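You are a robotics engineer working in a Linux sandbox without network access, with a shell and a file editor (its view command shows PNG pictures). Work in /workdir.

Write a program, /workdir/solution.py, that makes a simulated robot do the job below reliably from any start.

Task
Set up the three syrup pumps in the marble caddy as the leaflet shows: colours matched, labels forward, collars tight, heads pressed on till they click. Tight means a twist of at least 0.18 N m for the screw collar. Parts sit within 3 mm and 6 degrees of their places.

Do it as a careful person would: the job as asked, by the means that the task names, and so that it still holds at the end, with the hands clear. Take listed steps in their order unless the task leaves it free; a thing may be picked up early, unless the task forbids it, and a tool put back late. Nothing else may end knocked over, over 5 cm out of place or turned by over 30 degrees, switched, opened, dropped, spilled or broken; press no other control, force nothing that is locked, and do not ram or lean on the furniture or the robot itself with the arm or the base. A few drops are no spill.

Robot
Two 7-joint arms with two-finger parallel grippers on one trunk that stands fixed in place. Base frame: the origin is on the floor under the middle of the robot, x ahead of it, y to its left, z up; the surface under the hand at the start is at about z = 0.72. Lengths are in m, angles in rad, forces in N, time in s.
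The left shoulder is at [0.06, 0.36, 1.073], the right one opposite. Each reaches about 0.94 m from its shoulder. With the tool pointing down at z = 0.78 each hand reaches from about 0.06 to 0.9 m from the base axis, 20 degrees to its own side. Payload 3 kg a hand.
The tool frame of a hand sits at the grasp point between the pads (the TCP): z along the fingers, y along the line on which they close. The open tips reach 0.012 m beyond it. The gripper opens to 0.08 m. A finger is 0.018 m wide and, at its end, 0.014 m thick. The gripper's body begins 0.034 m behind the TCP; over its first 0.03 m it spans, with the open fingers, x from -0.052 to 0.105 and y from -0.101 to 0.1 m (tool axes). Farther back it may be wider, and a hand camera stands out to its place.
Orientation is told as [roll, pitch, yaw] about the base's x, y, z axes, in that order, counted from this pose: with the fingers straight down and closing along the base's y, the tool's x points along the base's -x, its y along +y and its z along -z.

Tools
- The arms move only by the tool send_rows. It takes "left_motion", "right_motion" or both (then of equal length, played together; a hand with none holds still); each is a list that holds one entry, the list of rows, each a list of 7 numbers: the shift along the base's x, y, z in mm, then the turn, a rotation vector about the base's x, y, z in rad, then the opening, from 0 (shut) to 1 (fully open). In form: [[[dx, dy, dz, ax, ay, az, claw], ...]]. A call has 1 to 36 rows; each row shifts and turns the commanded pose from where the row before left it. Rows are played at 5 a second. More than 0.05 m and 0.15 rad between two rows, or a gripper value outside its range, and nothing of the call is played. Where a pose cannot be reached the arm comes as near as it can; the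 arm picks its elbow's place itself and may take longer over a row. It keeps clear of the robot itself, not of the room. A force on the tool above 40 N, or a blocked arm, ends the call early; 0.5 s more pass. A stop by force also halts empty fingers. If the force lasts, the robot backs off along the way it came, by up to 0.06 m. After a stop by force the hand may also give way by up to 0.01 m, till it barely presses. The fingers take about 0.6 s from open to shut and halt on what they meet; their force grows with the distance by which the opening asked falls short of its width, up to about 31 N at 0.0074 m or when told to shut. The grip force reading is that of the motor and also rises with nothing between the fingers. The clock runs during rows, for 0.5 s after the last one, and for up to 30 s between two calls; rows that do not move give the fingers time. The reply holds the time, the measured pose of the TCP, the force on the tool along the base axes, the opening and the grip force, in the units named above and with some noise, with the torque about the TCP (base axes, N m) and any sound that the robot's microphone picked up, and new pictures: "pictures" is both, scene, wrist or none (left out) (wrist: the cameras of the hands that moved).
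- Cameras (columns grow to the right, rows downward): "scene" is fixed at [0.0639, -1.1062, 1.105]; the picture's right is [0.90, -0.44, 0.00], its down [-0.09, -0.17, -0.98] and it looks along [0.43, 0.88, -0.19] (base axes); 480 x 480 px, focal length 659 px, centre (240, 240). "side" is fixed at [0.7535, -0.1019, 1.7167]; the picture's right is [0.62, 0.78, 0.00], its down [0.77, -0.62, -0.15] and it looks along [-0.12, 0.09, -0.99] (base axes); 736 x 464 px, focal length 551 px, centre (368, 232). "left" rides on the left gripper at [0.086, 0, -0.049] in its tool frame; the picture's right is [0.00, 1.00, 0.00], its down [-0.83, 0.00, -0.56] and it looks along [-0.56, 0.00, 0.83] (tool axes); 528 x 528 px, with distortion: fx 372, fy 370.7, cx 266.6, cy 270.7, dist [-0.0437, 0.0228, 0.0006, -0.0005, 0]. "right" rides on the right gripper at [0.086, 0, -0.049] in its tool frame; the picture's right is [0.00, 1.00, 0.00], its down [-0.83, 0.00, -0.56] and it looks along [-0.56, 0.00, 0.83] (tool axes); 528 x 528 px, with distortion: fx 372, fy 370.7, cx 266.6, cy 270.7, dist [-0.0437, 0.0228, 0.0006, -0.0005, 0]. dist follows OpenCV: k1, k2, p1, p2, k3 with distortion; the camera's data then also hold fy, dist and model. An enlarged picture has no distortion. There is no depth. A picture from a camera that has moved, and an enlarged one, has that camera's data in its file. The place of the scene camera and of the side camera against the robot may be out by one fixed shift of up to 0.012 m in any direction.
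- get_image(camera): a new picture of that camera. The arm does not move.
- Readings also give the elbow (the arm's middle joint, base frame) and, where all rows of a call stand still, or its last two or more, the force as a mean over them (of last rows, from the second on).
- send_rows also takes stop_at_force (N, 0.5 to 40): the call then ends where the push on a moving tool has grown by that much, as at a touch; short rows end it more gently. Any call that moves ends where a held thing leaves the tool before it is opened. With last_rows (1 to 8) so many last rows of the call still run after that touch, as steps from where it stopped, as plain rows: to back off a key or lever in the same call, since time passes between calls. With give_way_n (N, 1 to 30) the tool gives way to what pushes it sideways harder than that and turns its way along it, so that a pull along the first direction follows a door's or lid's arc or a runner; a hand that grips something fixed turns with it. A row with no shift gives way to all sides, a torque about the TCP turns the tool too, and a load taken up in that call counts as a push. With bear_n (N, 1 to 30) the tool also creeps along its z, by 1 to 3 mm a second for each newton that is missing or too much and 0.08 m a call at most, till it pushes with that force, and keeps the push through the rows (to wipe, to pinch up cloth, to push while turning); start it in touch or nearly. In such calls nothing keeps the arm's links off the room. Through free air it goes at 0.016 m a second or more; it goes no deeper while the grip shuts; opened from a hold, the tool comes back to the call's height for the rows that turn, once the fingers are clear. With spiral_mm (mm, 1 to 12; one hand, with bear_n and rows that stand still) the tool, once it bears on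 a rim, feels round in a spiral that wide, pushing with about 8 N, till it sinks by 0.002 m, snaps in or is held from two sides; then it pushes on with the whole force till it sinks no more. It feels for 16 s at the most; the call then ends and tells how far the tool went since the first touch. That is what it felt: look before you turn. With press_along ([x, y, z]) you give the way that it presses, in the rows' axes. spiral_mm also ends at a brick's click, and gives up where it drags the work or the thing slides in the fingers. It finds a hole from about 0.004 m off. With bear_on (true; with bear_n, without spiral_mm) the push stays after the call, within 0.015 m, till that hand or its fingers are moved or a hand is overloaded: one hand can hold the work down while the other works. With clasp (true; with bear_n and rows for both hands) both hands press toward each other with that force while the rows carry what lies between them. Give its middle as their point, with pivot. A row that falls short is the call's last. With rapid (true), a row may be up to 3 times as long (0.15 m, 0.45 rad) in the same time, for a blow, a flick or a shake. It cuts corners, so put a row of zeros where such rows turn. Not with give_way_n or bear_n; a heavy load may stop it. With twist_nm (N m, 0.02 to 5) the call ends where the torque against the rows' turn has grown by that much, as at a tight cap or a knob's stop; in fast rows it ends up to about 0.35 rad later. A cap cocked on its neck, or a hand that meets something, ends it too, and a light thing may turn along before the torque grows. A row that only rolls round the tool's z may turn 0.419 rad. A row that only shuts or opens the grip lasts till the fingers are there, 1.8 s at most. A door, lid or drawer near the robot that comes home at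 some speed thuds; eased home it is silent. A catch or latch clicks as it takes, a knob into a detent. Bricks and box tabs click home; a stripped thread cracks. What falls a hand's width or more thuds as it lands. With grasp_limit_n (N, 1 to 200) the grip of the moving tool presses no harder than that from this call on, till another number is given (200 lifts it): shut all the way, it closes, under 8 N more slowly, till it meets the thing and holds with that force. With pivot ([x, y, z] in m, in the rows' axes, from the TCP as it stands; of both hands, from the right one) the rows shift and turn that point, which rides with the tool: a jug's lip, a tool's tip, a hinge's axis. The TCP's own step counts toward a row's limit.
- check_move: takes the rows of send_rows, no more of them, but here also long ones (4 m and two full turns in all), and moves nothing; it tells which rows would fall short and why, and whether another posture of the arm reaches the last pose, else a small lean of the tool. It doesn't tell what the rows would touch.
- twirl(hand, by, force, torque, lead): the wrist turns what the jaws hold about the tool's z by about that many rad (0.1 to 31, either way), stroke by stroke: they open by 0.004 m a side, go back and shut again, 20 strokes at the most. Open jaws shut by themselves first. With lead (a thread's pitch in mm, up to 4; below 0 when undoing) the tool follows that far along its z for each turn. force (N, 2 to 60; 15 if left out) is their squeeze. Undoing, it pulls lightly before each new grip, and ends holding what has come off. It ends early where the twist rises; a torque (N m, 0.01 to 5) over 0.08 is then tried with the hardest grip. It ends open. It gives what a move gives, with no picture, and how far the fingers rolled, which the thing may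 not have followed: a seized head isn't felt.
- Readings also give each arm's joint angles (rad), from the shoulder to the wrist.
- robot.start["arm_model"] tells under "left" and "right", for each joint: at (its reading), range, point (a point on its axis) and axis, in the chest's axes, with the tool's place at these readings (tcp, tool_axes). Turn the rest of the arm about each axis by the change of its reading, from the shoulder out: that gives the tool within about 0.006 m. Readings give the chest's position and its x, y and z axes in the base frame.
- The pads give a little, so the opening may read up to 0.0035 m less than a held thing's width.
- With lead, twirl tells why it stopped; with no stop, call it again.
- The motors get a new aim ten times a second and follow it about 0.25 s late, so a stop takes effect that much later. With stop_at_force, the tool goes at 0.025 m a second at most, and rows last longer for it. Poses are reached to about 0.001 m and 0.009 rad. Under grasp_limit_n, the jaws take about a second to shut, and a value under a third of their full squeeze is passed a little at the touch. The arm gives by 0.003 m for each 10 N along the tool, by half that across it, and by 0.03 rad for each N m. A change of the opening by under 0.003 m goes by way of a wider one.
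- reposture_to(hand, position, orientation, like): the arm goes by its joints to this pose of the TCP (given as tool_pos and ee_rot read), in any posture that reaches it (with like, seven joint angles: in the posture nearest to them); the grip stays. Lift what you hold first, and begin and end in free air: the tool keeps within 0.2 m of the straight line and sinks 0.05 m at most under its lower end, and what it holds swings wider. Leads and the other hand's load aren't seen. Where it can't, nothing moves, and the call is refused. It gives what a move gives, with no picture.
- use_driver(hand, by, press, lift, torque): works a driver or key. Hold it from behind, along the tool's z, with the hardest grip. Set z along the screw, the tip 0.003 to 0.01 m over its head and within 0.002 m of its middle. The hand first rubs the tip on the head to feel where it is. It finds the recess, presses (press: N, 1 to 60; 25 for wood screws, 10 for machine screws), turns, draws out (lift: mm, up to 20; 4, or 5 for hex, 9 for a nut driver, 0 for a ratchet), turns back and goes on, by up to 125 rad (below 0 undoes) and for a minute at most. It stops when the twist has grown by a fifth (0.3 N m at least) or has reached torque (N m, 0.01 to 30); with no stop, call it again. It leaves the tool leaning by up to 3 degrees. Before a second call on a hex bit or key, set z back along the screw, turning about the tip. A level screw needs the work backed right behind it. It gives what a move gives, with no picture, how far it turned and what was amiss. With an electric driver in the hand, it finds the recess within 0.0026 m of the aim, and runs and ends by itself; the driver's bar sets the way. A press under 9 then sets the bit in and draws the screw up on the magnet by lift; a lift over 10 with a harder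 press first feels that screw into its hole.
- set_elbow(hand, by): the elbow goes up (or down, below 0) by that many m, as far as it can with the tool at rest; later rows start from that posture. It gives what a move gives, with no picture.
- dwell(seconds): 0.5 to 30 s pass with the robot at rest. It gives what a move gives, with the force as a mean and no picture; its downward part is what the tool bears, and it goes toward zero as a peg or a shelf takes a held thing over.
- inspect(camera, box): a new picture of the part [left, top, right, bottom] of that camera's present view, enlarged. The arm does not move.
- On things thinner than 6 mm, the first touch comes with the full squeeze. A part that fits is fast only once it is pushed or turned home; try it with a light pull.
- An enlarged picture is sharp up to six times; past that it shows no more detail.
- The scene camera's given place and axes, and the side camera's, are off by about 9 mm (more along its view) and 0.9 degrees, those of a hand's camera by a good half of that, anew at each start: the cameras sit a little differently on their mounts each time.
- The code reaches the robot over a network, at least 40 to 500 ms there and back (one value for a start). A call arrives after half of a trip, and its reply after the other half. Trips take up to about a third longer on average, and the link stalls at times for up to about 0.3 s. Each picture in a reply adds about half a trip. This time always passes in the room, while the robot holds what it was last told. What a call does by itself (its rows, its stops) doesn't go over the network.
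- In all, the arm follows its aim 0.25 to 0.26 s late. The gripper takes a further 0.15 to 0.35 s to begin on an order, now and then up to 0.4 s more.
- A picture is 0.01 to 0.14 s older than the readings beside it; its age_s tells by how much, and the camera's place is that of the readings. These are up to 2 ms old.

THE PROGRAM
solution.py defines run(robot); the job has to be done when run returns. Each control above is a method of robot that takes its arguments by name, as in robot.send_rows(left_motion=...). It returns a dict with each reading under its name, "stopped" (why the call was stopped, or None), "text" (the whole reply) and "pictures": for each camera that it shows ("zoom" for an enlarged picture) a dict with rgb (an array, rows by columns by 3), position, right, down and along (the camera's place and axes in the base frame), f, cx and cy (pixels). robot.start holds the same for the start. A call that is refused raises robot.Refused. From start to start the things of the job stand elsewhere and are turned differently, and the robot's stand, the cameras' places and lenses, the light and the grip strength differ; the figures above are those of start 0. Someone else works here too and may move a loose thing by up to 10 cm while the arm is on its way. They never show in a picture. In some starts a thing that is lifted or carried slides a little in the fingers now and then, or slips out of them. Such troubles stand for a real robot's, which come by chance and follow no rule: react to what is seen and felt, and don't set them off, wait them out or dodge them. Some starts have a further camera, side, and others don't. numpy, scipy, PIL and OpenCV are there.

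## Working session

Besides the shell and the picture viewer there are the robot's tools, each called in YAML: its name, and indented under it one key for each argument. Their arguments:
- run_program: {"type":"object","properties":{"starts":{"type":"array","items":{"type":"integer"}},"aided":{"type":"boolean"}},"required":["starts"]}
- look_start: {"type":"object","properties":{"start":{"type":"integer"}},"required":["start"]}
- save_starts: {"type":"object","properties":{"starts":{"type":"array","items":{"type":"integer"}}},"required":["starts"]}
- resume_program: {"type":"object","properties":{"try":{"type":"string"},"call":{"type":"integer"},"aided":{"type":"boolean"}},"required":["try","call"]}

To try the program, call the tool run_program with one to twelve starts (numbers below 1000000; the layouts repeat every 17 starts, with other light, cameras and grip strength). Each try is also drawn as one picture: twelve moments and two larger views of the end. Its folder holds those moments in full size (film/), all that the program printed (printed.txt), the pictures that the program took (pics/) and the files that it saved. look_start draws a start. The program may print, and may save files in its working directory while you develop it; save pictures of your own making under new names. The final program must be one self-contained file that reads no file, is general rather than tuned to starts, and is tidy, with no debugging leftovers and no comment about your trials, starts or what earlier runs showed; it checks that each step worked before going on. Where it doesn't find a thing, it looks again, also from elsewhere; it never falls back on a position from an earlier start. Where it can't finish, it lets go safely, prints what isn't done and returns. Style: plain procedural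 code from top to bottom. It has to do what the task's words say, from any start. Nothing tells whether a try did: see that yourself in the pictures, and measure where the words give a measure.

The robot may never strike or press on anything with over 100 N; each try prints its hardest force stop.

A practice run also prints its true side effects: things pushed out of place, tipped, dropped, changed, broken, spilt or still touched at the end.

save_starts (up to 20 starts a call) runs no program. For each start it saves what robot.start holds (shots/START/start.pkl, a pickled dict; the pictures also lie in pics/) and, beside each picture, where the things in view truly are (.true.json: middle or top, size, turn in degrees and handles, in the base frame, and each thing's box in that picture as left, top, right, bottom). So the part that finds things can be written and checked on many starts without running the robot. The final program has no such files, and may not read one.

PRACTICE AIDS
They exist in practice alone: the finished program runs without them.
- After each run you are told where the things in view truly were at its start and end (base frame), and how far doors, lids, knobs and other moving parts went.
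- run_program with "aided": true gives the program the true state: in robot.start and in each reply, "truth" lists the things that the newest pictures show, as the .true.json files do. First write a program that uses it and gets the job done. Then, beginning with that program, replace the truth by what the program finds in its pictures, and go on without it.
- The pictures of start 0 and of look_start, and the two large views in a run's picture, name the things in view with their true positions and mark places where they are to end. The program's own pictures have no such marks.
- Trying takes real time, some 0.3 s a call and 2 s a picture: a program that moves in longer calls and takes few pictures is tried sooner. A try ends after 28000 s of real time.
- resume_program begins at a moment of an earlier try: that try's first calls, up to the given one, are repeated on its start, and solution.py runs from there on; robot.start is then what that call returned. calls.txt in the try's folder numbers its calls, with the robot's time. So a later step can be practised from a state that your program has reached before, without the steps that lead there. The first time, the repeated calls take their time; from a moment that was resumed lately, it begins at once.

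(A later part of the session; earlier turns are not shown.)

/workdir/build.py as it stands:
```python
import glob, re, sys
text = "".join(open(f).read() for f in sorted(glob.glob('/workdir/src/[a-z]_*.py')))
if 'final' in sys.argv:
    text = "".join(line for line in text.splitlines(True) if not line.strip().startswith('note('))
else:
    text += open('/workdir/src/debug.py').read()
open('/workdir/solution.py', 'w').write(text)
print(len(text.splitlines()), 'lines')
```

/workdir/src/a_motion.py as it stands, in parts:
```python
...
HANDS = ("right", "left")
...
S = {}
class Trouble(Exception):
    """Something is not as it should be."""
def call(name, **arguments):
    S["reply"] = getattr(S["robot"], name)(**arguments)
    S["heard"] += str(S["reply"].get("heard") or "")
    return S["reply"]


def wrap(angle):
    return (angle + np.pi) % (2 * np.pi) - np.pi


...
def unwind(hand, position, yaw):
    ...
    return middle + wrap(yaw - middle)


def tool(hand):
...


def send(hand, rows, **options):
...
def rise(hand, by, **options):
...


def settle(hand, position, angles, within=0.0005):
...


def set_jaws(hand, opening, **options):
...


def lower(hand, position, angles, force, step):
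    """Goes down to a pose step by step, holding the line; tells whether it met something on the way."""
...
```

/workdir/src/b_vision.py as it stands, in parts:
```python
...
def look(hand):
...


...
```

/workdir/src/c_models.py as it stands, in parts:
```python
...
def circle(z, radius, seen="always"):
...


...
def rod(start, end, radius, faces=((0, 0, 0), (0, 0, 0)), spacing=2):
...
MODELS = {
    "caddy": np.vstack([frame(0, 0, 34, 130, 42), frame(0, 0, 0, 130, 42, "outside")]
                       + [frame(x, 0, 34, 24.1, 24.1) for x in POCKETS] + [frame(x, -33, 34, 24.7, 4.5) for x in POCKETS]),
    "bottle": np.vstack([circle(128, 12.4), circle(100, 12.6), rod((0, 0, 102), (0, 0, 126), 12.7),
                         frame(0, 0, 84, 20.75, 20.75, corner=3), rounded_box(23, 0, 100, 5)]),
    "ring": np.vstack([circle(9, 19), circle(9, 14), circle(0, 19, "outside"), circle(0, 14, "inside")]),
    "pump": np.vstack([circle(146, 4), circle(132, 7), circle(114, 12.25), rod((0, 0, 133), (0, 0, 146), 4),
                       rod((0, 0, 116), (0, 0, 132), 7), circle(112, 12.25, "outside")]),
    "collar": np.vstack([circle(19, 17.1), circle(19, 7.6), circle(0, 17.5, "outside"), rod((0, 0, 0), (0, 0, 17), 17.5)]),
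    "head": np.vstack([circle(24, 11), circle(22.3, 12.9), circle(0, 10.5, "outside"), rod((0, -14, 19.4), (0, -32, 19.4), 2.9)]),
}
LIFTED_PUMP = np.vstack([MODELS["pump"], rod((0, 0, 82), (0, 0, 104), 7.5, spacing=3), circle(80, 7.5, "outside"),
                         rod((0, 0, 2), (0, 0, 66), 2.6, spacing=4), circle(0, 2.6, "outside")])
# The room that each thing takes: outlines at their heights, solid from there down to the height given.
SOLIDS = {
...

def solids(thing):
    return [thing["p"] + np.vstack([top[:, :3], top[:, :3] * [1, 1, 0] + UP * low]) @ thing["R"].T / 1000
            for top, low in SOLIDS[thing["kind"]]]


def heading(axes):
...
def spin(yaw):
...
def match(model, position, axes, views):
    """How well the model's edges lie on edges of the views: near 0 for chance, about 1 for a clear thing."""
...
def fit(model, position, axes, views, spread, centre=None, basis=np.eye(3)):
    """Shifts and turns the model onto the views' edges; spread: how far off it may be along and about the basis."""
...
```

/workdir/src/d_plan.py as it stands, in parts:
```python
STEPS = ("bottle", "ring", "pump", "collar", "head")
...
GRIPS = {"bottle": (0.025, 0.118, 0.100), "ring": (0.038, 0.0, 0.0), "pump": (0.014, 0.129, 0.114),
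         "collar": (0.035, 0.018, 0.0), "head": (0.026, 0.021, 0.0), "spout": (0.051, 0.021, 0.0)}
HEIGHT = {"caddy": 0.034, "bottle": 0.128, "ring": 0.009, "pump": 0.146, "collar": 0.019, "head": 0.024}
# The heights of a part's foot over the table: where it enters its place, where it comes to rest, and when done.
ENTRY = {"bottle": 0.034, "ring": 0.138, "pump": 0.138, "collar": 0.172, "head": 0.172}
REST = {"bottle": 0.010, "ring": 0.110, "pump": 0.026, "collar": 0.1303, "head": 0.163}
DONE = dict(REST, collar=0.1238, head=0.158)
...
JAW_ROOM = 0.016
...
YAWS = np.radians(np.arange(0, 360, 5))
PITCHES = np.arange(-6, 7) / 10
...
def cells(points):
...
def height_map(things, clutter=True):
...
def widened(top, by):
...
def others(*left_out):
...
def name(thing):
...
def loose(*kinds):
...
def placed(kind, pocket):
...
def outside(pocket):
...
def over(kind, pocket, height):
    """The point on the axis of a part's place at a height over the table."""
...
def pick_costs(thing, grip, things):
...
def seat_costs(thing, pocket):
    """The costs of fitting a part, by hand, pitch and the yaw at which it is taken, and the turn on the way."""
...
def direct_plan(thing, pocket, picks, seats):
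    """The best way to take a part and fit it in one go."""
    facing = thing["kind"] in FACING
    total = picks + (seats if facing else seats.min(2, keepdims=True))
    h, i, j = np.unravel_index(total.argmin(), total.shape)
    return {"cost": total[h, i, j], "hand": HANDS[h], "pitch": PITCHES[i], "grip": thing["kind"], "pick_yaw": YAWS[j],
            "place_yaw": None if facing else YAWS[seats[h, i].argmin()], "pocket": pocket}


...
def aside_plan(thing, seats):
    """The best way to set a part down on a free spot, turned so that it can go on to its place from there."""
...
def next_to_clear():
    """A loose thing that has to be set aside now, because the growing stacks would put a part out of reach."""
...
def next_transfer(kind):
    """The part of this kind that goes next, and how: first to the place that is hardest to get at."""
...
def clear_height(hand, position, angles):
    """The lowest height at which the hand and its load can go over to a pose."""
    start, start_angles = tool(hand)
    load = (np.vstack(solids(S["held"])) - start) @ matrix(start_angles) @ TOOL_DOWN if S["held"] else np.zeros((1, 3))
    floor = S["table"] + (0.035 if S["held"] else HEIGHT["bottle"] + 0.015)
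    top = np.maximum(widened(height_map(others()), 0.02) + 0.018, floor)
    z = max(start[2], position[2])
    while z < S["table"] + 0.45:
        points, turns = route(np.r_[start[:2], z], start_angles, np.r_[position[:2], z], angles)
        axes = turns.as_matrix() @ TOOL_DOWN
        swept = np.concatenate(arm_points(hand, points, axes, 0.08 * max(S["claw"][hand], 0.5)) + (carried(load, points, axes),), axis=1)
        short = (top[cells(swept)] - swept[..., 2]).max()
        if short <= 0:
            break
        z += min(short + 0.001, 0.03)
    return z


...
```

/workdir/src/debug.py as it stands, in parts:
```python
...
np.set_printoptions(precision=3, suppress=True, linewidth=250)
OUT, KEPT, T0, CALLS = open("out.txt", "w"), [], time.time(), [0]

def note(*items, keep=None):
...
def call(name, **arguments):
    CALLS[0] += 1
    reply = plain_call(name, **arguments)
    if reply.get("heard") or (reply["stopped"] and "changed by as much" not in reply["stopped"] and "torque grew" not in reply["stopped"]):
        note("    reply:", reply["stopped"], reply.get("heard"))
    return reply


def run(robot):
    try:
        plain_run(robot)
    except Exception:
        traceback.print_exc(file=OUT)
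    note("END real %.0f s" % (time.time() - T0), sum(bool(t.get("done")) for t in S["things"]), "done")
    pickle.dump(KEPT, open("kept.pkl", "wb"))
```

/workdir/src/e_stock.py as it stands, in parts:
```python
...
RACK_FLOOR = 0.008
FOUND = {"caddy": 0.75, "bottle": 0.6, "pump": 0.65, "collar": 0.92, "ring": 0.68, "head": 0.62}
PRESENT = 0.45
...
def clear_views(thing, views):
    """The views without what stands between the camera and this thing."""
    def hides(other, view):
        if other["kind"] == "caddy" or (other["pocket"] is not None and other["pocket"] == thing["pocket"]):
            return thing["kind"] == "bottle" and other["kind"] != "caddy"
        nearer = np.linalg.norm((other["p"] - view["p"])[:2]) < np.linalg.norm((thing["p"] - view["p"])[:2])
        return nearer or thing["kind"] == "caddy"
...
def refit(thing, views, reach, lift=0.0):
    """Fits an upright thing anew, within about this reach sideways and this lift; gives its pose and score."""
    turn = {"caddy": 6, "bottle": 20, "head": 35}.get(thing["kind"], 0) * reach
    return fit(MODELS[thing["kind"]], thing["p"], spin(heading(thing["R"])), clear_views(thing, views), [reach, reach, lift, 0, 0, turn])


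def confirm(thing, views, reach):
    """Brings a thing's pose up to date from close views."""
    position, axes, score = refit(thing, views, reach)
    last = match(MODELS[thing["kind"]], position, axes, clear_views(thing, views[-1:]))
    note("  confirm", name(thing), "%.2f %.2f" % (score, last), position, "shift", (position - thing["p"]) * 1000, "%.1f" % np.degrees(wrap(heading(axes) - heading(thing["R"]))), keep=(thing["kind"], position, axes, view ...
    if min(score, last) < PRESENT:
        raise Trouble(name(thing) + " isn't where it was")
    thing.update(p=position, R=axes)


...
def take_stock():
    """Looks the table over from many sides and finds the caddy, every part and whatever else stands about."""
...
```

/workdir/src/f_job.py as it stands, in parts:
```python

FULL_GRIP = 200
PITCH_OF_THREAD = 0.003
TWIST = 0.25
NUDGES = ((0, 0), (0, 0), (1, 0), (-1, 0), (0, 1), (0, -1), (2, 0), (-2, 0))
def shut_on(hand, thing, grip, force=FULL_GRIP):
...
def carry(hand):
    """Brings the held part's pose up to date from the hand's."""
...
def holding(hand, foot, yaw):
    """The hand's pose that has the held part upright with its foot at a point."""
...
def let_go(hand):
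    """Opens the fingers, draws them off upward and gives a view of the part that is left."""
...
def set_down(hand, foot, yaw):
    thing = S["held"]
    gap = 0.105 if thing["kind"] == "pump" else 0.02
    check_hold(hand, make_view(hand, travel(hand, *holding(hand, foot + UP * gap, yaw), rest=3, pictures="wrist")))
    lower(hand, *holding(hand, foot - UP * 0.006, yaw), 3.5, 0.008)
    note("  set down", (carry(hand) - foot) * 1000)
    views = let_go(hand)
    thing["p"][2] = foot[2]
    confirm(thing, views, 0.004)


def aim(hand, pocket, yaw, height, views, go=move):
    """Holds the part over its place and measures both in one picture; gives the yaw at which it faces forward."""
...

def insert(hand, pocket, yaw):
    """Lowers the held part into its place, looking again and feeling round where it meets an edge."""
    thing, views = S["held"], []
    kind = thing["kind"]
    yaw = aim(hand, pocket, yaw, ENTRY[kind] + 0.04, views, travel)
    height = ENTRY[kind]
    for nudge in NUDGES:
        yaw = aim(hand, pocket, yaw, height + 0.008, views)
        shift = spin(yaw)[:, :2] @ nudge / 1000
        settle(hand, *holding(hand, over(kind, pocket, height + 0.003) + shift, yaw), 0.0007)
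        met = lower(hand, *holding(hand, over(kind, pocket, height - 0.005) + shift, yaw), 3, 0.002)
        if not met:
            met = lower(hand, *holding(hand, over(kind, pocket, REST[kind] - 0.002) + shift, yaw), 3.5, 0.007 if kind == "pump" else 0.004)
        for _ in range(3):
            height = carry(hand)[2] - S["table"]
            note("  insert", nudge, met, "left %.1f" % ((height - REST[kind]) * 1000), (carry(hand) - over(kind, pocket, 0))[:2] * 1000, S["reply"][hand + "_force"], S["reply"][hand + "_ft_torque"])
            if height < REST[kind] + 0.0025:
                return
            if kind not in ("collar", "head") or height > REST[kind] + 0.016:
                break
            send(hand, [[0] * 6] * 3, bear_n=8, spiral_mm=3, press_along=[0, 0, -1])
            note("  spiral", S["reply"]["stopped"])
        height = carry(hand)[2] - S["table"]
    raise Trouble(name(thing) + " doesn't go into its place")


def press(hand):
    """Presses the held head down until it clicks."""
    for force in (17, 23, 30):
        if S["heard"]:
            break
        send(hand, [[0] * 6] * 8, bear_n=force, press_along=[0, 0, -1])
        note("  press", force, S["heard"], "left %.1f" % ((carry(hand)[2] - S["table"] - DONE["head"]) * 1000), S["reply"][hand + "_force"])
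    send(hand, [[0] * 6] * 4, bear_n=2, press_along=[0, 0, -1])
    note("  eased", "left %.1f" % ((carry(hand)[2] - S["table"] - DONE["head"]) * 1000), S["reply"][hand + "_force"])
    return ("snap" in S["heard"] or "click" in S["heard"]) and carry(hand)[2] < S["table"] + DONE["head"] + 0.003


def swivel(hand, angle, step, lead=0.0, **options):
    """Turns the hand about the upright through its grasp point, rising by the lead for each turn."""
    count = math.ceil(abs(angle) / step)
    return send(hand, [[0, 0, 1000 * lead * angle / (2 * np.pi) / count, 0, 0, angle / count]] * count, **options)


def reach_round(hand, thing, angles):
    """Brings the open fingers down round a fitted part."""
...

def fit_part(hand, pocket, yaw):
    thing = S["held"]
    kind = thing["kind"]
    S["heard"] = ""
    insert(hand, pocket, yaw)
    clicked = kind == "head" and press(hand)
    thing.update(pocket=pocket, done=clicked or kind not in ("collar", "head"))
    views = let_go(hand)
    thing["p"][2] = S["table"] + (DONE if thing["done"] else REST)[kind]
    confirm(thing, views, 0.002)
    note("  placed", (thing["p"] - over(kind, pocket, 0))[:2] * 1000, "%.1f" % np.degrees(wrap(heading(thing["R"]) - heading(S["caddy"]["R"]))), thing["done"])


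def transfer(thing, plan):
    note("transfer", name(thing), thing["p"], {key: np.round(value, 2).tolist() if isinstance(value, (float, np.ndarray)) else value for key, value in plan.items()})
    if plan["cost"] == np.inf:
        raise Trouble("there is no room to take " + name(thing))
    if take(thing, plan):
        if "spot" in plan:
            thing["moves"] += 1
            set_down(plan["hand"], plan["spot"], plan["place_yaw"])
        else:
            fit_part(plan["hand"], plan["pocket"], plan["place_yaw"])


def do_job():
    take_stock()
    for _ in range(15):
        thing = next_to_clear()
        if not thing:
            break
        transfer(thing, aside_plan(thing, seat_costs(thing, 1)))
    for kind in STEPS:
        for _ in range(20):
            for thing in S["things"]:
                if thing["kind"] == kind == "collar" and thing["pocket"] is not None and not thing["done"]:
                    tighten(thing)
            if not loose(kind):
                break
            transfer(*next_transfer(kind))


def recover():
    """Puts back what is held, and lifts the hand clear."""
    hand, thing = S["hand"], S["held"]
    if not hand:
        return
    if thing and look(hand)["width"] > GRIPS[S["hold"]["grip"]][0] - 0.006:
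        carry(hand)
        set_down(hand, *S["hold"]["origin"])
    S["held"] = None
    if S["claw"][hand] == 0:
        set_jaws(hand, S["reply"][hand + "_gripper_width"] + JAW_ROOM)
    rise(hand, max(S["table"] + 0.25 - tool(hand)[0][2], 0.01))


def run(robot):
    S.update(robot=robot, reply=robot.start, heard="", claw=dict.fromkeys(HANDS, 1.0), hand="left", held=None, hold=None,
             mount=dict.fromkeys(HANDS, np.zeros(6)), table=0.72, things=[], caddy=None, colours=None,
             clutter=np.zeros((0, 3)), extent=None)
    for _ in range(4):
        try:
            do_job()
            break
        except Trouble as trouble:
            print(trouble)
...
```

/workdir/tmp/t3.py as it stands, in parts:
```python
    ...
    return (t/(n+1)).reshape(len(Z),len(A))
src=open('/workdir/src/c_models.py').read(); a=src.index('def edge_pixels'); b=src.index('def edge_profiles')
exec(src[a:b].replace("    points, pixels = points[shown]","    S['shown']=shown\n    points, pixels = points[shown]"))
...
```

```bash
cd /workdir && cp -r src src_v1 && python - <<'E'
import re
def sub(f,a,b,n=1):
    t=open(f).read(); assert t.count(a)>=1,(f,a); open(f,'w').write(t.replace(a,b))
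f='src/c_models.py'
sub(f,'''    "ring": np.vstack([circle(9, 19), circle(9, 14), circle(0, 19, "outside"), circle(0, 14, "inside")]),
    "pump": np.vstack([circle(146, 4), circle(132, 7), circle(114, 12.25), rod((0, 0, 133), (0, 0, 146), 4),
                       rod((0, 0, 116), (0, 0, 132), 7), circle(112, 12.25, "outside")]),
    "collar": np.vstack([circle(19, 17.1), circle(19, 7.6), circle(0, 17.5, "outside"), rod((0, 0, 0), (0, 0, 17), 17.5)]),
''','''    "ring": np.vstack([circle(9, 18.7), circle(9, 14.2), circle(0.3, 19, "outside"), circle(0.1, 14, "inside")]),
    "pump": np.vstack([circle(146, 3.4), circle(132, 6.4), circle(114, 11.65), circle(132, 4, "outside"), circle(114, 7, "outside"),
                       rod((0, 0, 133), (0, 0, 145), 4), rod((0, 0, 116), (0, 0, 131), 7)]),
    "collar": np.vstack([circle(19, 17), circle(18.9, 7.6), circle(1, 16.9, "outside"), rod((0, 0, 2), (0, 0, 16), 17.5)]),
''')
sub(f,'''LIFTED_PUMP = np.vstack([MODELS["pump"], rod((0, 0, 82), (0, 0, 104), 7.5, spacing=3), circle(80, 7.5, "outside"),
                         rod((0, 0, 2), (0, 0, 66), 2.6, spacing=4), circle(0, 2.6, "outside")])
''','''MOUTH = np.vstack([circle(128, 12.2), circle(128, 10.2), rod((0, 0, 112), (0, 0, 126), 12.7)])
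LIFTED_PUMP = np.vstack([circle(114, 11.8, "outside"), rod((0, 0, 116), (0, 0, 131), 7), rod((0, 0, 82), (0, 0, 104), 7.5, spacing=3),
                         circle(79.6, 7.6, "outside"), rod((0, 0, 2), (0, 0, 66), 2.6, spacing=4), circle(0.6, 2.5, "outside")])
''')
sub(f,'''def solids(thing):''','''def model_of(thing):
    return MOUTH if thing["kind"] == "bottle" and thing["pocket"] is not None else MODELS[thing["kind"]]


def solids(thing):''')
f='src/e_stock.py'
sub(f,'''        if other["kind"] == "caddy" or (other["pocket"] is not None and other["pocket"] == thing["pocket"]):
            return thing["kind"] == "bottle" and other["kind"] != "caddy"
''','''        if other["kind"] == "caddy" or (other["pocket"] is not None and other["pocket"] == thing["pocket"]):
            return False
''')
sub(f,'''    turn = {"caddy": 6, "bottle": 20, "head": 35}.get(thing["kind"], 0) * reach
    return fit(MODELS[thing["kind"]], thing''','''    turn = 0 if model_of(thing) is MOUTH else {"caddy": 6, "bottle": 20, "head": 35}.get(thing["kind"], 0) * reach
    return fit(model_of(thing), thing''')
sub(f,'last = match(MODELS[thing["kind"]], position','last = match(model_of(thing), position')
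sub(f,'FOUND = {"caddy": 0.75,','FOUND = {"caddy": 0.6,')
f='src/d_plan.py'
sub(f,'''# The heights of a part's foot over the table: where it enters its place, where it comes to rest, and when done.
ENTRY = {"bottle": 0.034, "ring": 0.138, "pump": 0.138, "collar": 0.172, "head": 0.172}
''','''# The heights of a part's foot over the table: where it enters its place, where the fit gets narrow, at rest, and when done.
ENTRY = {"bottle": 0.034, "ring": 0.138, "pump": 0.138, "collar": 0.172, "head": 0.172}
NARROW = dict(ENTRY, pump=0.058, collar=0.141)
''')
sub(f,'''    total = picks + (seats if facing else seats.min(2, keepdims=True))
''','''    total = picks + (seats if facing else seats.min(2, keepdims=True))
    total[HANDS.index(S["hand"] or "right")] -= 0.4
''')
sub(f,'''    floor = S["table"] + (0.035 if S["held"] else HEIGHT["bottle"] + 0.015)
    top = np.maximum(widened(height_map(others()), 0.02) + 0.018, floor)
    z = max(start[2], position[2])
''','''    top = np.maximum(widened(height_map(others()), 0.02), S["table"] + HEIGHT["bottle"]) + 0.018
    z = position[2]
''')
sub(f,'z += min(short + 0.001, 0.03)','z += short + 0.001')
E
grep -n "def clear_height" -A18 src/d_plan.py
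```

```text
324:def clear_height(hand, position, angles):
325-    """The lowest height at which the hand and its load can go over to a pose."""
326-    start, start_angles = tool(hand)
327-    load = (np.vstack(solids(S["held"])) - start) @ matrix(start_angles) @ TOOL_DOWN if S["held"] else np.zeros((1, 3))
328-    top = np.maximum(widened(height_map(others()), 0.02), S["table"] + HEIGHT["bottle"]) + 0.018
329-    z = position[2]
330-    while z < S["table"] + 0.45:
331-        points, turns = route(np.r_[start[:2], z], start_angles, np.r_[position[:2], z], angles)
332-        axes = turns.as_matrix() @ TOOL_DOWN
333-        swept = np.concatenate(arm_points(hand, points, axes, 0.08 * max(S["claw"][hand], 0.5)) + (carried(load, points, axes),), axis=1)
334-        short = (top[cells(swept)] - swept[..., 2]).max()
335-        if short <= 0:
336-            break
337-        z += short + 0.001
338-    return z
339-
340-
341-def travel(hand, position, angles, **options):
342-    """Goes up, over and, feeling its way, down to a pose; the other hand makes way first."""
```

```bash
cd /workdir && python - <<'E'
def sub(f,a,b,n=1):
    t=open(f).read(); assert t.count(a)>=1,(f,a); open(f,'w').write(t.replace(a,b))
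f='src/d_plan.py'
sub(f,'''    top = np.maximum(widened(height_map(others()), 0.02), S["table"] + HEIGHT["bottle"]) + 0.018
    z = position[2]
    while z < S["table"] + 0.45:
''','''    top = np.maximum(widened(height_map(others()), 0.02), S["table"] + 0.017) + 0.018
    z = max(position[2], S["table"] + HEIGHT["bottle"] + 0.027)
    for _ in range(3):
''')
sub(f,'''        short = (top[cells(swept)] - swept[..., 2]).max()
        if short <= 0:
            break
        z += short + 0.001
    return z
''','''        z += max((top[cells(swept)] - swept[..., 2]).max(), 0)
    return max(min(z, S["table"] + 0.45), position[2])
''')
f='src/f_job.py'
t=open(f).read()
a=t.index('def insert('); b=t.index('def swivel(')
t=t[:a]+'''def insert(hand, pocket, yaw):
    """Lowers the held part into its place; where it meets an edge it feels round, or backs out and looks again."""
    thing, views = S["held"], []
    kind = thing["kind"]
    yaw = aim(hand, pocket, yaw, ENTRY[kind] + 0.04, views, travel)
    for nudge in NUDGES:
        yaw = aim(hand, pocket, yaw, ENTRY[kind] + 0.008, views)
        shift = spin(yaw)[:, :2] @ nudge / 1000
        for height, step in ((NARROW[kind] + 0.004, 0.018), (NARROW[kind] - 0.004, 0.002), (REST[kind] - 0.002, 0.004)):
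            if step == 0.002:
                settle(hand, *holding(hand, over(kind, pocket, height + 0.007) + shift, yaw), 0.0007)
            if lower(hand, *holding(hand, over(kind, pocket, height) + shift, yaw), 3.5, step):
                break
        for feel in (True, True, False):
            left = carry(hand)[2] - S["table"] - REST[kind]
            note("  insert", nudge, "left %.1f" % (left * 1000), (carry(hand) - over(kind, pocket, 0))[:2] * 1000, S["reply"][hand + "_force"], S["reply"][hand + "_ft_torque"])
            if left < 0.0025:
                return
            if not (feel and kind in ("collar", "head") and left < 0.016):
                break
            if not send(hand, [[0] * 6] * 3, bear_n=8, spiral_mm=2.5, press_along=[0, 0, -1])["stopped"]:
                break
        rise(hand, S["table"] + ENTRY[kind] + 0.008 - carry(hand)[2], rest=1, stop_at_force=15)
    raise Trouble(name(thing) + " doesn't go into its place")


def press(hand):
    """Presses the gripped head down; tells whether it clicked."""
    for force in (17, 23, 30):
        if not S["clicks"]:
            send(hand, [[0] * 6] * 8, bear_n=force, press_along=[0, 0, -1])
            note("  press", force, S["clicks"], "z %.1f" % ((tool(hand)[0][2] - S["table"]) * 1000), S["reply"][hand + "_force"])
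    send(hand, [[0] * 6] * 4, bear_n=2, press_along=[0, 0, -1])
    return S["clicks"] > 0


'''+t[b:]
a=t.index('def fit_part('); b=t.index('def transfer(')
t=t[:a]+'''def see_seated(thing, views):
    """Makes sure by its height that a collar or a head is right down."""
    kind = thing["kind"]
    thing["p"][2] = S["table"] + DONE[kind]
    position, _, score = refit(thing, views, 0.001, 0.003)
    note("  seated", "%.2f" % score, (position - thing["p"]) * 1000)
    if score < PRESENT or position[2] > thing["p"][2] + 0.003:
        thing["p"][2] = S["table"] + REST[kind]
        raise Trouble(name(thing) + " isn't right down")
    confirm(thing, views, 0.0015)
    thing["done"] = True


def press_again(head):
    costs = pick_costs(head, "head", outside(head["pocket"]))
    h, i, j = np.unravel_index(costs.argmin(), costs.shape)
    hand = HANDS[h]
    reach_round(hand, head, np.array([0, PITCHES[i], unwind(hand, head["p"], YAWS[j])]))
    shut_on(hand, head, "head")
    S["clicks"] = 0
    press(hand)
    see_seated(head, let_go(hand))


def fit_part(hand, pocket, yaw):
    thing = S["held"]
    kind = thing["kind"]
    S["clicks"] = 0
    insert(hand, pocket, yaw)
    clicked = kind == "head" and press(hand)
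    thing.update(pocket=pocket, done=kind not in ("collar", "head"))
    views = let_go(hand)
    thing["p"][2] = S["table"] + REST[kind]
    if clicked:
        see_seated(thing, views)
    else:
        confirm(thing, views, 0.002)
    note("  placed", (thing["p"] - over(kind, pocket, 0))[:2] * 1000, "%.1f" % np.degrees(wrap(heading(thing["R"]) - heading(S["caddy"]["R"]))), thing["done"])


'''+t[b:]
a=t.index('    views = let_go(hand)\n    position, _, score = refit(collar'); b=t.index('def see_seated(')
t=t[:a]+'    see_seated(collar, let_go(hand))\n\n\n'+t[b:]
a=t.index('def do_job(')
t=t[:a]+'''def do_job():
    take_stock()
    for _ in range(15):
        thing = next_to_clear()
        if not thing:
            break
        transfer(thing, aside_plan(thing, seat_costs(thing, 1)))
    for kind in STEPS:
        for _ in range(20):
            for thing in filter(None, [placed(kind, pocket) for pocket in range(3)]):
                if not thing["done"]:
                    (tighten if kind == "collar" else press_again)(thing)
            if not loose(kind):
                break
            transfer(*next_transfer(kind))


def recover():
    """Puts back what is held, lets go and lifts the hand clear."""
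    hand, thing = S["hand"], S["held"]
    if not hand:
        return
    if thing and look(hand)["width"] > GRIPS[S["hold"]["grip"]][0] - 0.006:
        carry(hand)
        set_down(hand, *S["hold"]["origin"])
    S["held"] = None
    if S["claw"][hand] == 0:
        set_jaws(hand, S["reply"][hand + "_gripper_width"] + JAW_ROOM)
    rise(hand, max(S["table"] + 0.25 - tool(hand)[0][2], 0.01))


def attempt(*steps):
    """Runs the steps in turn; tells whether they all went through."""
    try:
        for step in steps:
            step()
    except (Trouble, S["robot"].Refused) as trouble:
        print(trouble)
        note("TROUBLE", trouble)
        return False
    return True


def run(robot):
    S.update(robot=robot, reply=robot.start, clicks=0, claw=dict.fromkeys(HANDS, 1.0), hand="left", held=None, hold=None,
             mount=dict.fromkeys(HANDS, np.zeros(6)), table=0.72, things=[], caddy=None, colours=None,
             clutter=np.zeros((0, 3)), extent=None)
    for _ in range(ROUNDS):
        if attempt(do_job):
            break
        attempt(recover) or attempt(recover)
    attempt(park)
    for kind, pocket in itertools.product(STEPS, range(3)):
        if not (placed(kind, pocket) or {}).get("done"):
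            print("not done: the %s in pocket %d" % (kind, pocket + 1))
'''
t=t.replace('FULL_GRIP = 200\n','ROUNDS = 4\nFULL_GRIP = 200\n')
open(f,'w').write(t)
sub('src/a_motion.py','''    S["heard"] += str(S["reply"].get("heard") or "")
''','''    S["clicks"] += any(word in str(S["reply"].get("heard")) for word in ("snap", "click"))
''')
sub('src/debug.py','''def run(robot):''','''plain_recover = recover


def recover():
    if S["hand"]:
        view = look(S["hand"])
        note("  scene", view["width"], tool(S["hand"]), keep=("caddy", np.zeros(3), np.eye(3), view))
        pickle.dump(KEPT, open("kept.pkl", "wb"))
    plain_recover()


def run(robot):''')
E
python build.py; cat tmp/t17.py | head -40
```

```text
1432 lines
from lib import *
import lib, cProfile, pstats
for l in map(int,sys.argv[1:]):
    V=load(l); lib.survey=lambda: V; lib.view_from=lambda *a: []; lib.calibrate=lambda v: None
    S.update(reply={'t':0},held=None,table=0.7205,things=[],caddy=None,colours=None,clutter=np.zeros((0,3)),extent=None)
    T=true_things(l); rf=refit; out={}
    def spy(thing,views,reach,lift=0.0):
        p,R,s=rf(thing,views,reach,lift); u=min(T,key=lambda u:np.linalg.norm(u['p']-p))
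        if s>0.55: out.setdefault(thing['kind'],[]).append('%.2f %s %.0f(%.0f)'%(s,u['kind'],1000*np.linalg.norm((u['p']-p)[:2]),1000*np.linalg.norm((u['p']-thing['p'])[:2])))
        return p,R,s
    lib.refit=spy; lib.note=lambda *a,keep=None: print(*a) if 'label' in a[0] else None
    pr=cProfile.Profile(); pr.enable(); take_stock(); pr.disable(); lib.refit=rf
    for k in out: print(l,k,out[k])
    if l==0: pstats.Stats(pr).sort_stats('cumtime').print_stats(14)
```

```bash
cd /workdir/tmp && export OMP_NUM_THREADS=1 OPENBLAS_NUM_THREADS=1 && sed -i 's/^    if l==0: pstats.*//' t17.py && (python t17.py 1 2 3 4 5 6 7 8 > o1.txt 2>&1 & python t17.py 9 10 11 12 13 14 15 16 > o2.txt 2>&1; wait); cat o1.txt o2.txt | grep -v label | python -c "
import sys,re,ast
for l in sys.stdin:
    m=re.match(r'(\d+) (\w+) (\[.*)',l)
    if not m: print(l.strip()[:200]); continue
    it=[x.split() for x in ast.literal_eval(m[3])]; k=m[2]
    good=[float(x[0]) for x in it if x[1]==k and int(x[2].split('(')[0])<5]; bad=[(float(x[0]),x[1]) for x in it if not(x[1]==k and int(x[2].split('(')[0])<5)]
    print(m[1],k,'min %.2f'%min(good),len(good),'bad',max(bad,default=''),end=' | ' if k!='head' else '\n')
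"
```

```text
Still running in the background as job /tmp/bash_jobs.1000/33805ae9340b (pid 4585).
```

```bash
cat /tmp/bash_jobs.1000/33805ae9340b/stdout
```

```text
1 caddy min 1.35 2 bad (0.97, 'caddy') | 1 bottle min 1.14 3 bad  | 1 pump min 0.72 3 bad (0.74, 'collar') | 1 collar min 1.21 3 bad (0.84, 'head') | 1 ring min 1.04 3 bad (0.9, 'ring') | 1 head min 1.03 3 bad (0.61, 'head')
2 caddy min 1.42 2 bad (1.05, 'caddy') | 2 bottle min 0.95 4 bad  | 2 pump min 0.90 3 bad  | 2 collar min 1.17 3 bad (0.88, 'head') | 2 ring min 1.06 3 bad  | 2 head min 1.18 3 bad (0.59, 'head')
3 caddy min 1.42 2 bad (0.96, 'caddy') | 3 bottle min 1.05 3 bad  | 3 pump min 0.84 3 bad  | 3 collar min 1.33 3 bad (0.84, 'ring') | 3 ring min 1.10 3 bad (0.94, 'ring') | 3 head min 1.19 3 bad 
4 caddy min 1.44 2 bad (0.96, 'caddy') | 4 bottle min 1.10 3 bad  | 4 pump min 0.91 3 bad  | 4 collar min 1.39 3 bad (0.87, 'head') | 4 ring min 1.06 3 bad  | 4 head min 0.91 3 bad (0.59, 'head')
5 caddy min 1.35 2 bad (0.88, 'caddy') | 5 bottle min 1.03 3 bad  | 5 pump min 0.77 3 bad  | 5 collar min 1.24 3 bad (0.82, 'ring') | 5 ring min 1.03 3 bad (0.85, 'ring') | 5 head min 1.06 3 bad 
6 caddy min 1.45 2 bad (0.99, 'caddy') | 6 bottle min 1.08 3 bad  | 6 pump min 0.88 3 bad  | 6 collar min 1.44 3 bad (0.83, 'ring') | 6 ring min 1.09 3 bad  | 6 head min 0.94 3 bad 
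7 caddy min 1.38 2 bad (0.92, 'caddy') | 7 bottle min 0.93 3 bad  | 7 pump min 0.78 3 bad  | 7 collar min 1.27 3 bad (0.83, 'head') | 7 ring min 1.04 3 bad (0.89, 'ring') | 7 head min 1.18 3 bad (0.55, 'head')
8 caddy min 1.44 2 bad (0.95, 'caddy') | 8 bottle min 1.13 3 bad  | 8 pump min 0.88 3 bad  | 8 collar min 1.41 3 bad (0.88, 'ring') | 8 ring min 1.04 3 bad (0.92, 'ring') | 8 head min 1.08 3 bad 
9 caddy min 1.42 2 bad (1.04, 'caddy') | 9 bottle min 1.09 3 bad  | 9 pump min 0.85 3 bad  | 9 collar min 1.33 3 bad (0.76, 'ring') | 9 ring min 1.04 3 bad (0.93, 'ring') | 9 head min 1.18 3 bad 
10 caddy min 1.26 2 bad (0.84, 'caddy') | 10 bottle min 0.83 3 bad  | 10 pump min 0.73 3 bad  | 10 collar min 1.16 3 bad (0.7, 'ring') | 10 ring min 0.98 3 bad (0.88, 'ring') | 10 head min 1.14 3 bad 
11 caddy min 1.44 2 bad (0.98, 'caddy') | 11 bottle min 1.08 3 bad  | 11 pump min 0.84 3 bad  | 11 collar min 1.25 3 bad (0.81, 'ring') | 11 ring min 1.00 3 bad  | 11 head min 1.08 3 bad 
12 caddy min 1.46 2 bad (0.96, 'caddy') | 12 bottle min 1.20 3 bad  | 12 pump min 1.00 3 bad  | 12 collar min 1.29 3 bad (0.89, 'head') | 12 ring min 1.06 3 bad (0.73, 'ring') | 12 head min 1.05 3 bad (0.62, 'head')
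13 caddy min 1.36 2 bad (0.91, 'caddy') | 13 bottle min 0.93 5 bad  | 13 pump min 0.72 3 bad  | 13 collar min 1.21 3 bad (0.8, 'ring') | 13 ring min 1.09 3 bad (0.94, 'ring') | 13 head min 1.15 3 bad 
14 caddy min 1.40 2 bad (0.93, 'caddy') | 14 bottle min 1.14 3 bad  | 14 pump min 0.88 3 bad  | 14 collar min 1.40 3 bad (0.81, 'ring') | 14 ring min 1.19 2 bad (0.85, 'ring') | 14 head min 1.08 3 bad 
15 caddy min 1.36 2 bad (0.91, 'caddy') | 15 bottle min 0.92 3 bad  | 15 pump min 0.77 3 bad  | 15 collar min 1.26 3 bad (0.83, 'ring') | 15 ring min 1.04 3 bad (0.85, 'ring') | 15 head min 1.07 3 bad (0.56, 'head')
16 caddy min 1.42 2 bad (0.94, 'caddy') | 16 bottle min 1.00 3 bad  | 16 pump min 0.80 3 bad  | 16 collar min 1.33 3 bad (0.81, 'ring') | 16 ring min 1.07 3 bad (0.85, 'ring') | 16 head min 1.12 3 bad 
```

```bash
cd /workdir/tmp && grep "^14 ring\|^1 pump\|^13 bottle\|^1 ring\|^3 ring" o1.txt o2.txt; grep -c label o1.txt; grep label o1.txt o2.txt | awk '{print}' | tr '\n' ';' | sed 's/o[12].txt:  label//g' | cut -c1-2500
```

```text
o1.txt:1 pump ['0.89 pump 0(0)', '0.76 pump 1(1)', '0.72 pump 1(1)', '0.74 collar 436(436)']
o1.txt:1 ring ['1.29 ring 1(1)', '1.15 ring 0(0)', '1.04 ring 0(0)', '0.90 ring 6(12)']
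o1.txt:3 ring ['1.29 ring 1(1)', '1.20 ring 1(1)', '1.10 ring 1(1)', '0.94 ring 7(13)', '0.90 ring 7(13)']
o2.txt:13 bottle ['0.99 bottle 1(1)', '0.96 bottle 1(1)', '0.93 bottle 1(1)', '0.93 bottle 1(12)', '0.93 bottle 1(12)']
o2.txt:14 ring ['1.26 ring 1(1)', '1.19 ring 1(1)', '0.85 ring 5(2)']
33
 [ 1.26 -0.01  0.   -0.  ]; [ 1.16 -0.    0.1   0.1 ]; [-0.    0.1   0.26 -0.01]; [-0.    0.1   0.26 -0.01]; [-0.    0.1   0.26 -0.01]; [-0.    0.1   0.26 -0.01]; [-0.   -0.01  0.27 -0.  ]; [ 0.05 -0.01  0.96  0.1 ]; [ 0.    0.1  -0.03 -0.01]; [ 0.    0.1  -0.03 -0.01]; [ 0.    0.1  -0.03 -0.01]; [ 0.    0.1  -0.03 -0.01]; [-0.01  0.1  -0.01  1.11]; [-0.11 -0.01  0.8  -0.01]; [-0.    0.02 -0.01  0.73]; [-0.01 -0.01  0.6  -0.01]; [-0.01 -0.01 -0.01  0.58]; [-0.05  0.1   0.61 -0.01]; [ 0.56 -0.01 -0.01  0.04]; [ 0.68 -0.01 -0.01 -0.01]; [-0.01 -0.01 -0.01  0.52]; [-0.01  0.71 -0.08 -0.01]; [ 0.1   0.56 -0.02  0.05]; [0.   0.1  0.   0.65]; [ 0.01  0.1   0.42 -0.01]; [-0.01  0.85  0.1  -0.  ]; [-0.01 -0.01 -0.03  0.35]; [-0.    0.54 -0.01  0.1 ]; [-0.16 -0.11 -0.12  0.1 ]; [-0.16 -0.11 -0.12  0.1 ]; [-0.16 -0.11 -0.12  0.1 ]; [-0.16 -0.11 -0.12  0.1 ]; [-0.01 -0.01  1.08 -0.03]; [ 0.57 -0.   -0.01 -0.02]; [ 0.81  0.1  -0.   -0.02]; [ 0.    0.42 -0.01 -0.01]; [ 0.87  0.   -0.11  0.1 ]; [0.   0.01 0.37 0.  ]; [ 0.1  -0.   -0.02  1.33]; [ 0.1  -0.01 -0.01  0.84]; [-0.01  0.53 -0.05 -0.  ]; [-0.01 -0.    0.57 -0.02]; [-0.01 -0.1   0.32  0.1 ]; [ 0.1   0.1   0.8  -0.04]; [-0.01 -0.01  1.06 -0.01]; [ 0.36 -0.   -0.04 -0.01]; [ 0.9   0.1  -0.01  0.  ]; [-0.   -0.    0.58  0.1 ]; [ 0.97  0.   -0.01 -0.01]; [-0.    0.   -0.    0.53]; [ 0.79  0.1  -0.01 -0.01]; [-0.01  0.13 -0.02 -0.01]; [-0.01  0.13 -0.02 -0.01]; [-0.01  0.13 -0.02 -0.01]; [-0.01  0.13 -0.02 -0.01]; [-0.   -0.   -0.03  0.1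 ]; [-0.   -0.   -0.03  0.1 ]; [-0.   -0.   -0.03  0.1 ]; [-0.   -0.   -0.03  0.1 ]; [-0.01  0.18 -0.02 -0.01]; [-0.01  0.18 -0.02 -0.01]; [-0.01  0.18 -0.02 -0.01]; [-0.01  0.18 -0.02 -0.01]; [-0.01  0.72 -0.01  0.1 ]; [ 0.99 -0.   -0.02  0.1 ]; [0.01 0.61 0.   0.1 ];
```

```bash
cd /workdir && python - <<'E'
def sub(f,a,b,n=1):
    t=open(f).read(); assert t.count(a)>=1,(f,a); open(f,'w').write(t.replace(a,b))
f='src/c_models.py'
sub(f,'''    "pump": np.vstack([circle(146, 3.4), circle(132, 6.4), circle(114, 11.65), circle(132, 4, "outside"), circle(114, 7, "outside"),
                       rod((0, 0, 133), (0, 0, 145), 4), rod((0, 0, 116), (0, 0, 131), 7)]),
''','''    "pump": np.vstack([circle(146, 4), circle(132, 7), circle(114, 12.25), rod((0, 0, 133), (0, 0, 146), 4),
                       rod((0, 0, 116), (0, 0, 132), 7), circle(112, 12.25, "outside")]),
''')
sub(f,'''LIFTED_PUMP =''','''NEAR_PUMP = np.vstack([circle(146, 3.4), circle(132, 6.4), circle(114, 11.65), circle(132, 4, "outside"), circle(114, 7, "outside"),
                       rod((0, 0, 133), (0, 0, 145), 4), rod((0, 0, 116), (0, 0, 131), 7)])
LIFTED_PUMP =''')
sub(f,'''def model_of(thing):
    return MOUTH if thing["kind"] == "bottle" and thing["pocket"] is not None else MODELS[thing["kind"]]
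''','''def model_of(thing, views):
    """The model that suits: only the mouth of a bottle in the caddy, and a pump with its chamfers from near by."""
    if thing["kind"] == "bottle" and thing["pocket"] is not None:
        return MOUTH
    return NEAR_PUMP if thing["kind"] == "pump" and len(views) < 4 else MODELS[thing["kind"]]
''')
f='src/e_stock.py'
t=open(f).read()
a=t.index('    turn = 0 if model_of'); b=t.index('def confirm(')
t=t[:a]+'''    model, views = model_of(thing, views), clear_views(thing, views)
    turn = 0 if model is MOUTH else {"caddy": 6, "bottle": 20, "head": 35}.get(thing["kind"], 0) * reach
    fits = [fit(model, thing["p"], spin(heading(thing["R"])), views, [reach * share, reach * share, lift, 0, 0, turn]) for share in (0.4, 1)]
    return max(fits, key=lambda found: found[2])


'''+t[b:]
t=t.replace('match(model_of(thing), position','match(model_of(thing, views), position')
open(f,'w').write(t)
E
python build.py; cd tmp;  export OMP_NUM_THREADS=1 OPENBLAS_NUM_THREADS=1; time (python t17.py 14 | grep -v label & python t17.py 1 | grep -v label; wait)
```

```text
1439 lines
1 caddy ['1.35 caddy 0(1)', '0.97 caddy 85(85)', '0.83 caddy 85(85)', '1.37 caddy 0(0)']
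1 bottle ['1.17 bottle 1(1)', '1.14 bottle 0(0)', '1.15 bottle 1(1)']
1 pump ['1.03 pump 0(0)', '0.91 pump 1(1)', '0.88 pump 1(1)', '0.67 head 393(393)', '0.62 collar 436(436)']
1 collar ['1.47 collar 1(1)', '1.40 collar 1(1)', '1.21 collar 0(0)', '0.84 head 304(305)', '0.81 ring 1(1)', '0.73 ring 5(5)']
1 ring ['1.29 ring 1(1)', '1.15 ring 0(0)', '1.04 ring 0(0)', '0.90 ring 6(12)']
1 head ['1.21 head 0(0)', '1.06 head 1(1)', '1.04 head 1(1)', '0.62 head 300(299)', '0.60 head 309(310)']
14 caddy ['1.40 caddy 0(1)', '0.94 caddy 85(85)', '0.92 caddy 85(85)', '1.43 caddy 0(0)']
14 bottle ['1.20 bottle 1(1)', '1.18 bottle 0(0)', '1.14 bottle 1(0)']
14 pump ['1.09 pump 0(0)', '1.07 pump 0(0)', '1.03 pump 1(1)']
14 collar ['1.47 collar 1(1)', '1.40 collar 0(0)', '1.43 collar 1(1)', '0.81 ring 1(2)', '0.77 ring 4(2)', '0.66 ring 6(6)']
14 ring ['1.25 ring 1(1)', '1.19 ring 1(1)', '0.91 ring 2(2)']
14 head ['1.18 head 1(2)', '1.15 head 1(1)', '1.08 head 0(1)']
real	1m59.630s
user	3m29.242s
sys	0m21.001s
```

```bash
cd /workdir && python - <<'E'
t=open('src/debug.py').read()
t=t.replace('''    CALLS[0] += 1
''','''    CALLS[0] += 1
    if time.time() - T0 > LIMIT:
        raise SystemError("out of practice time")
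''').replace('OUT, KEPT, T0','LIMIT = 3000\nOUT, KEPT, T0')
open('src/debug.py','w').write(t)
E
python build.py
```

```text
1442 lines
```

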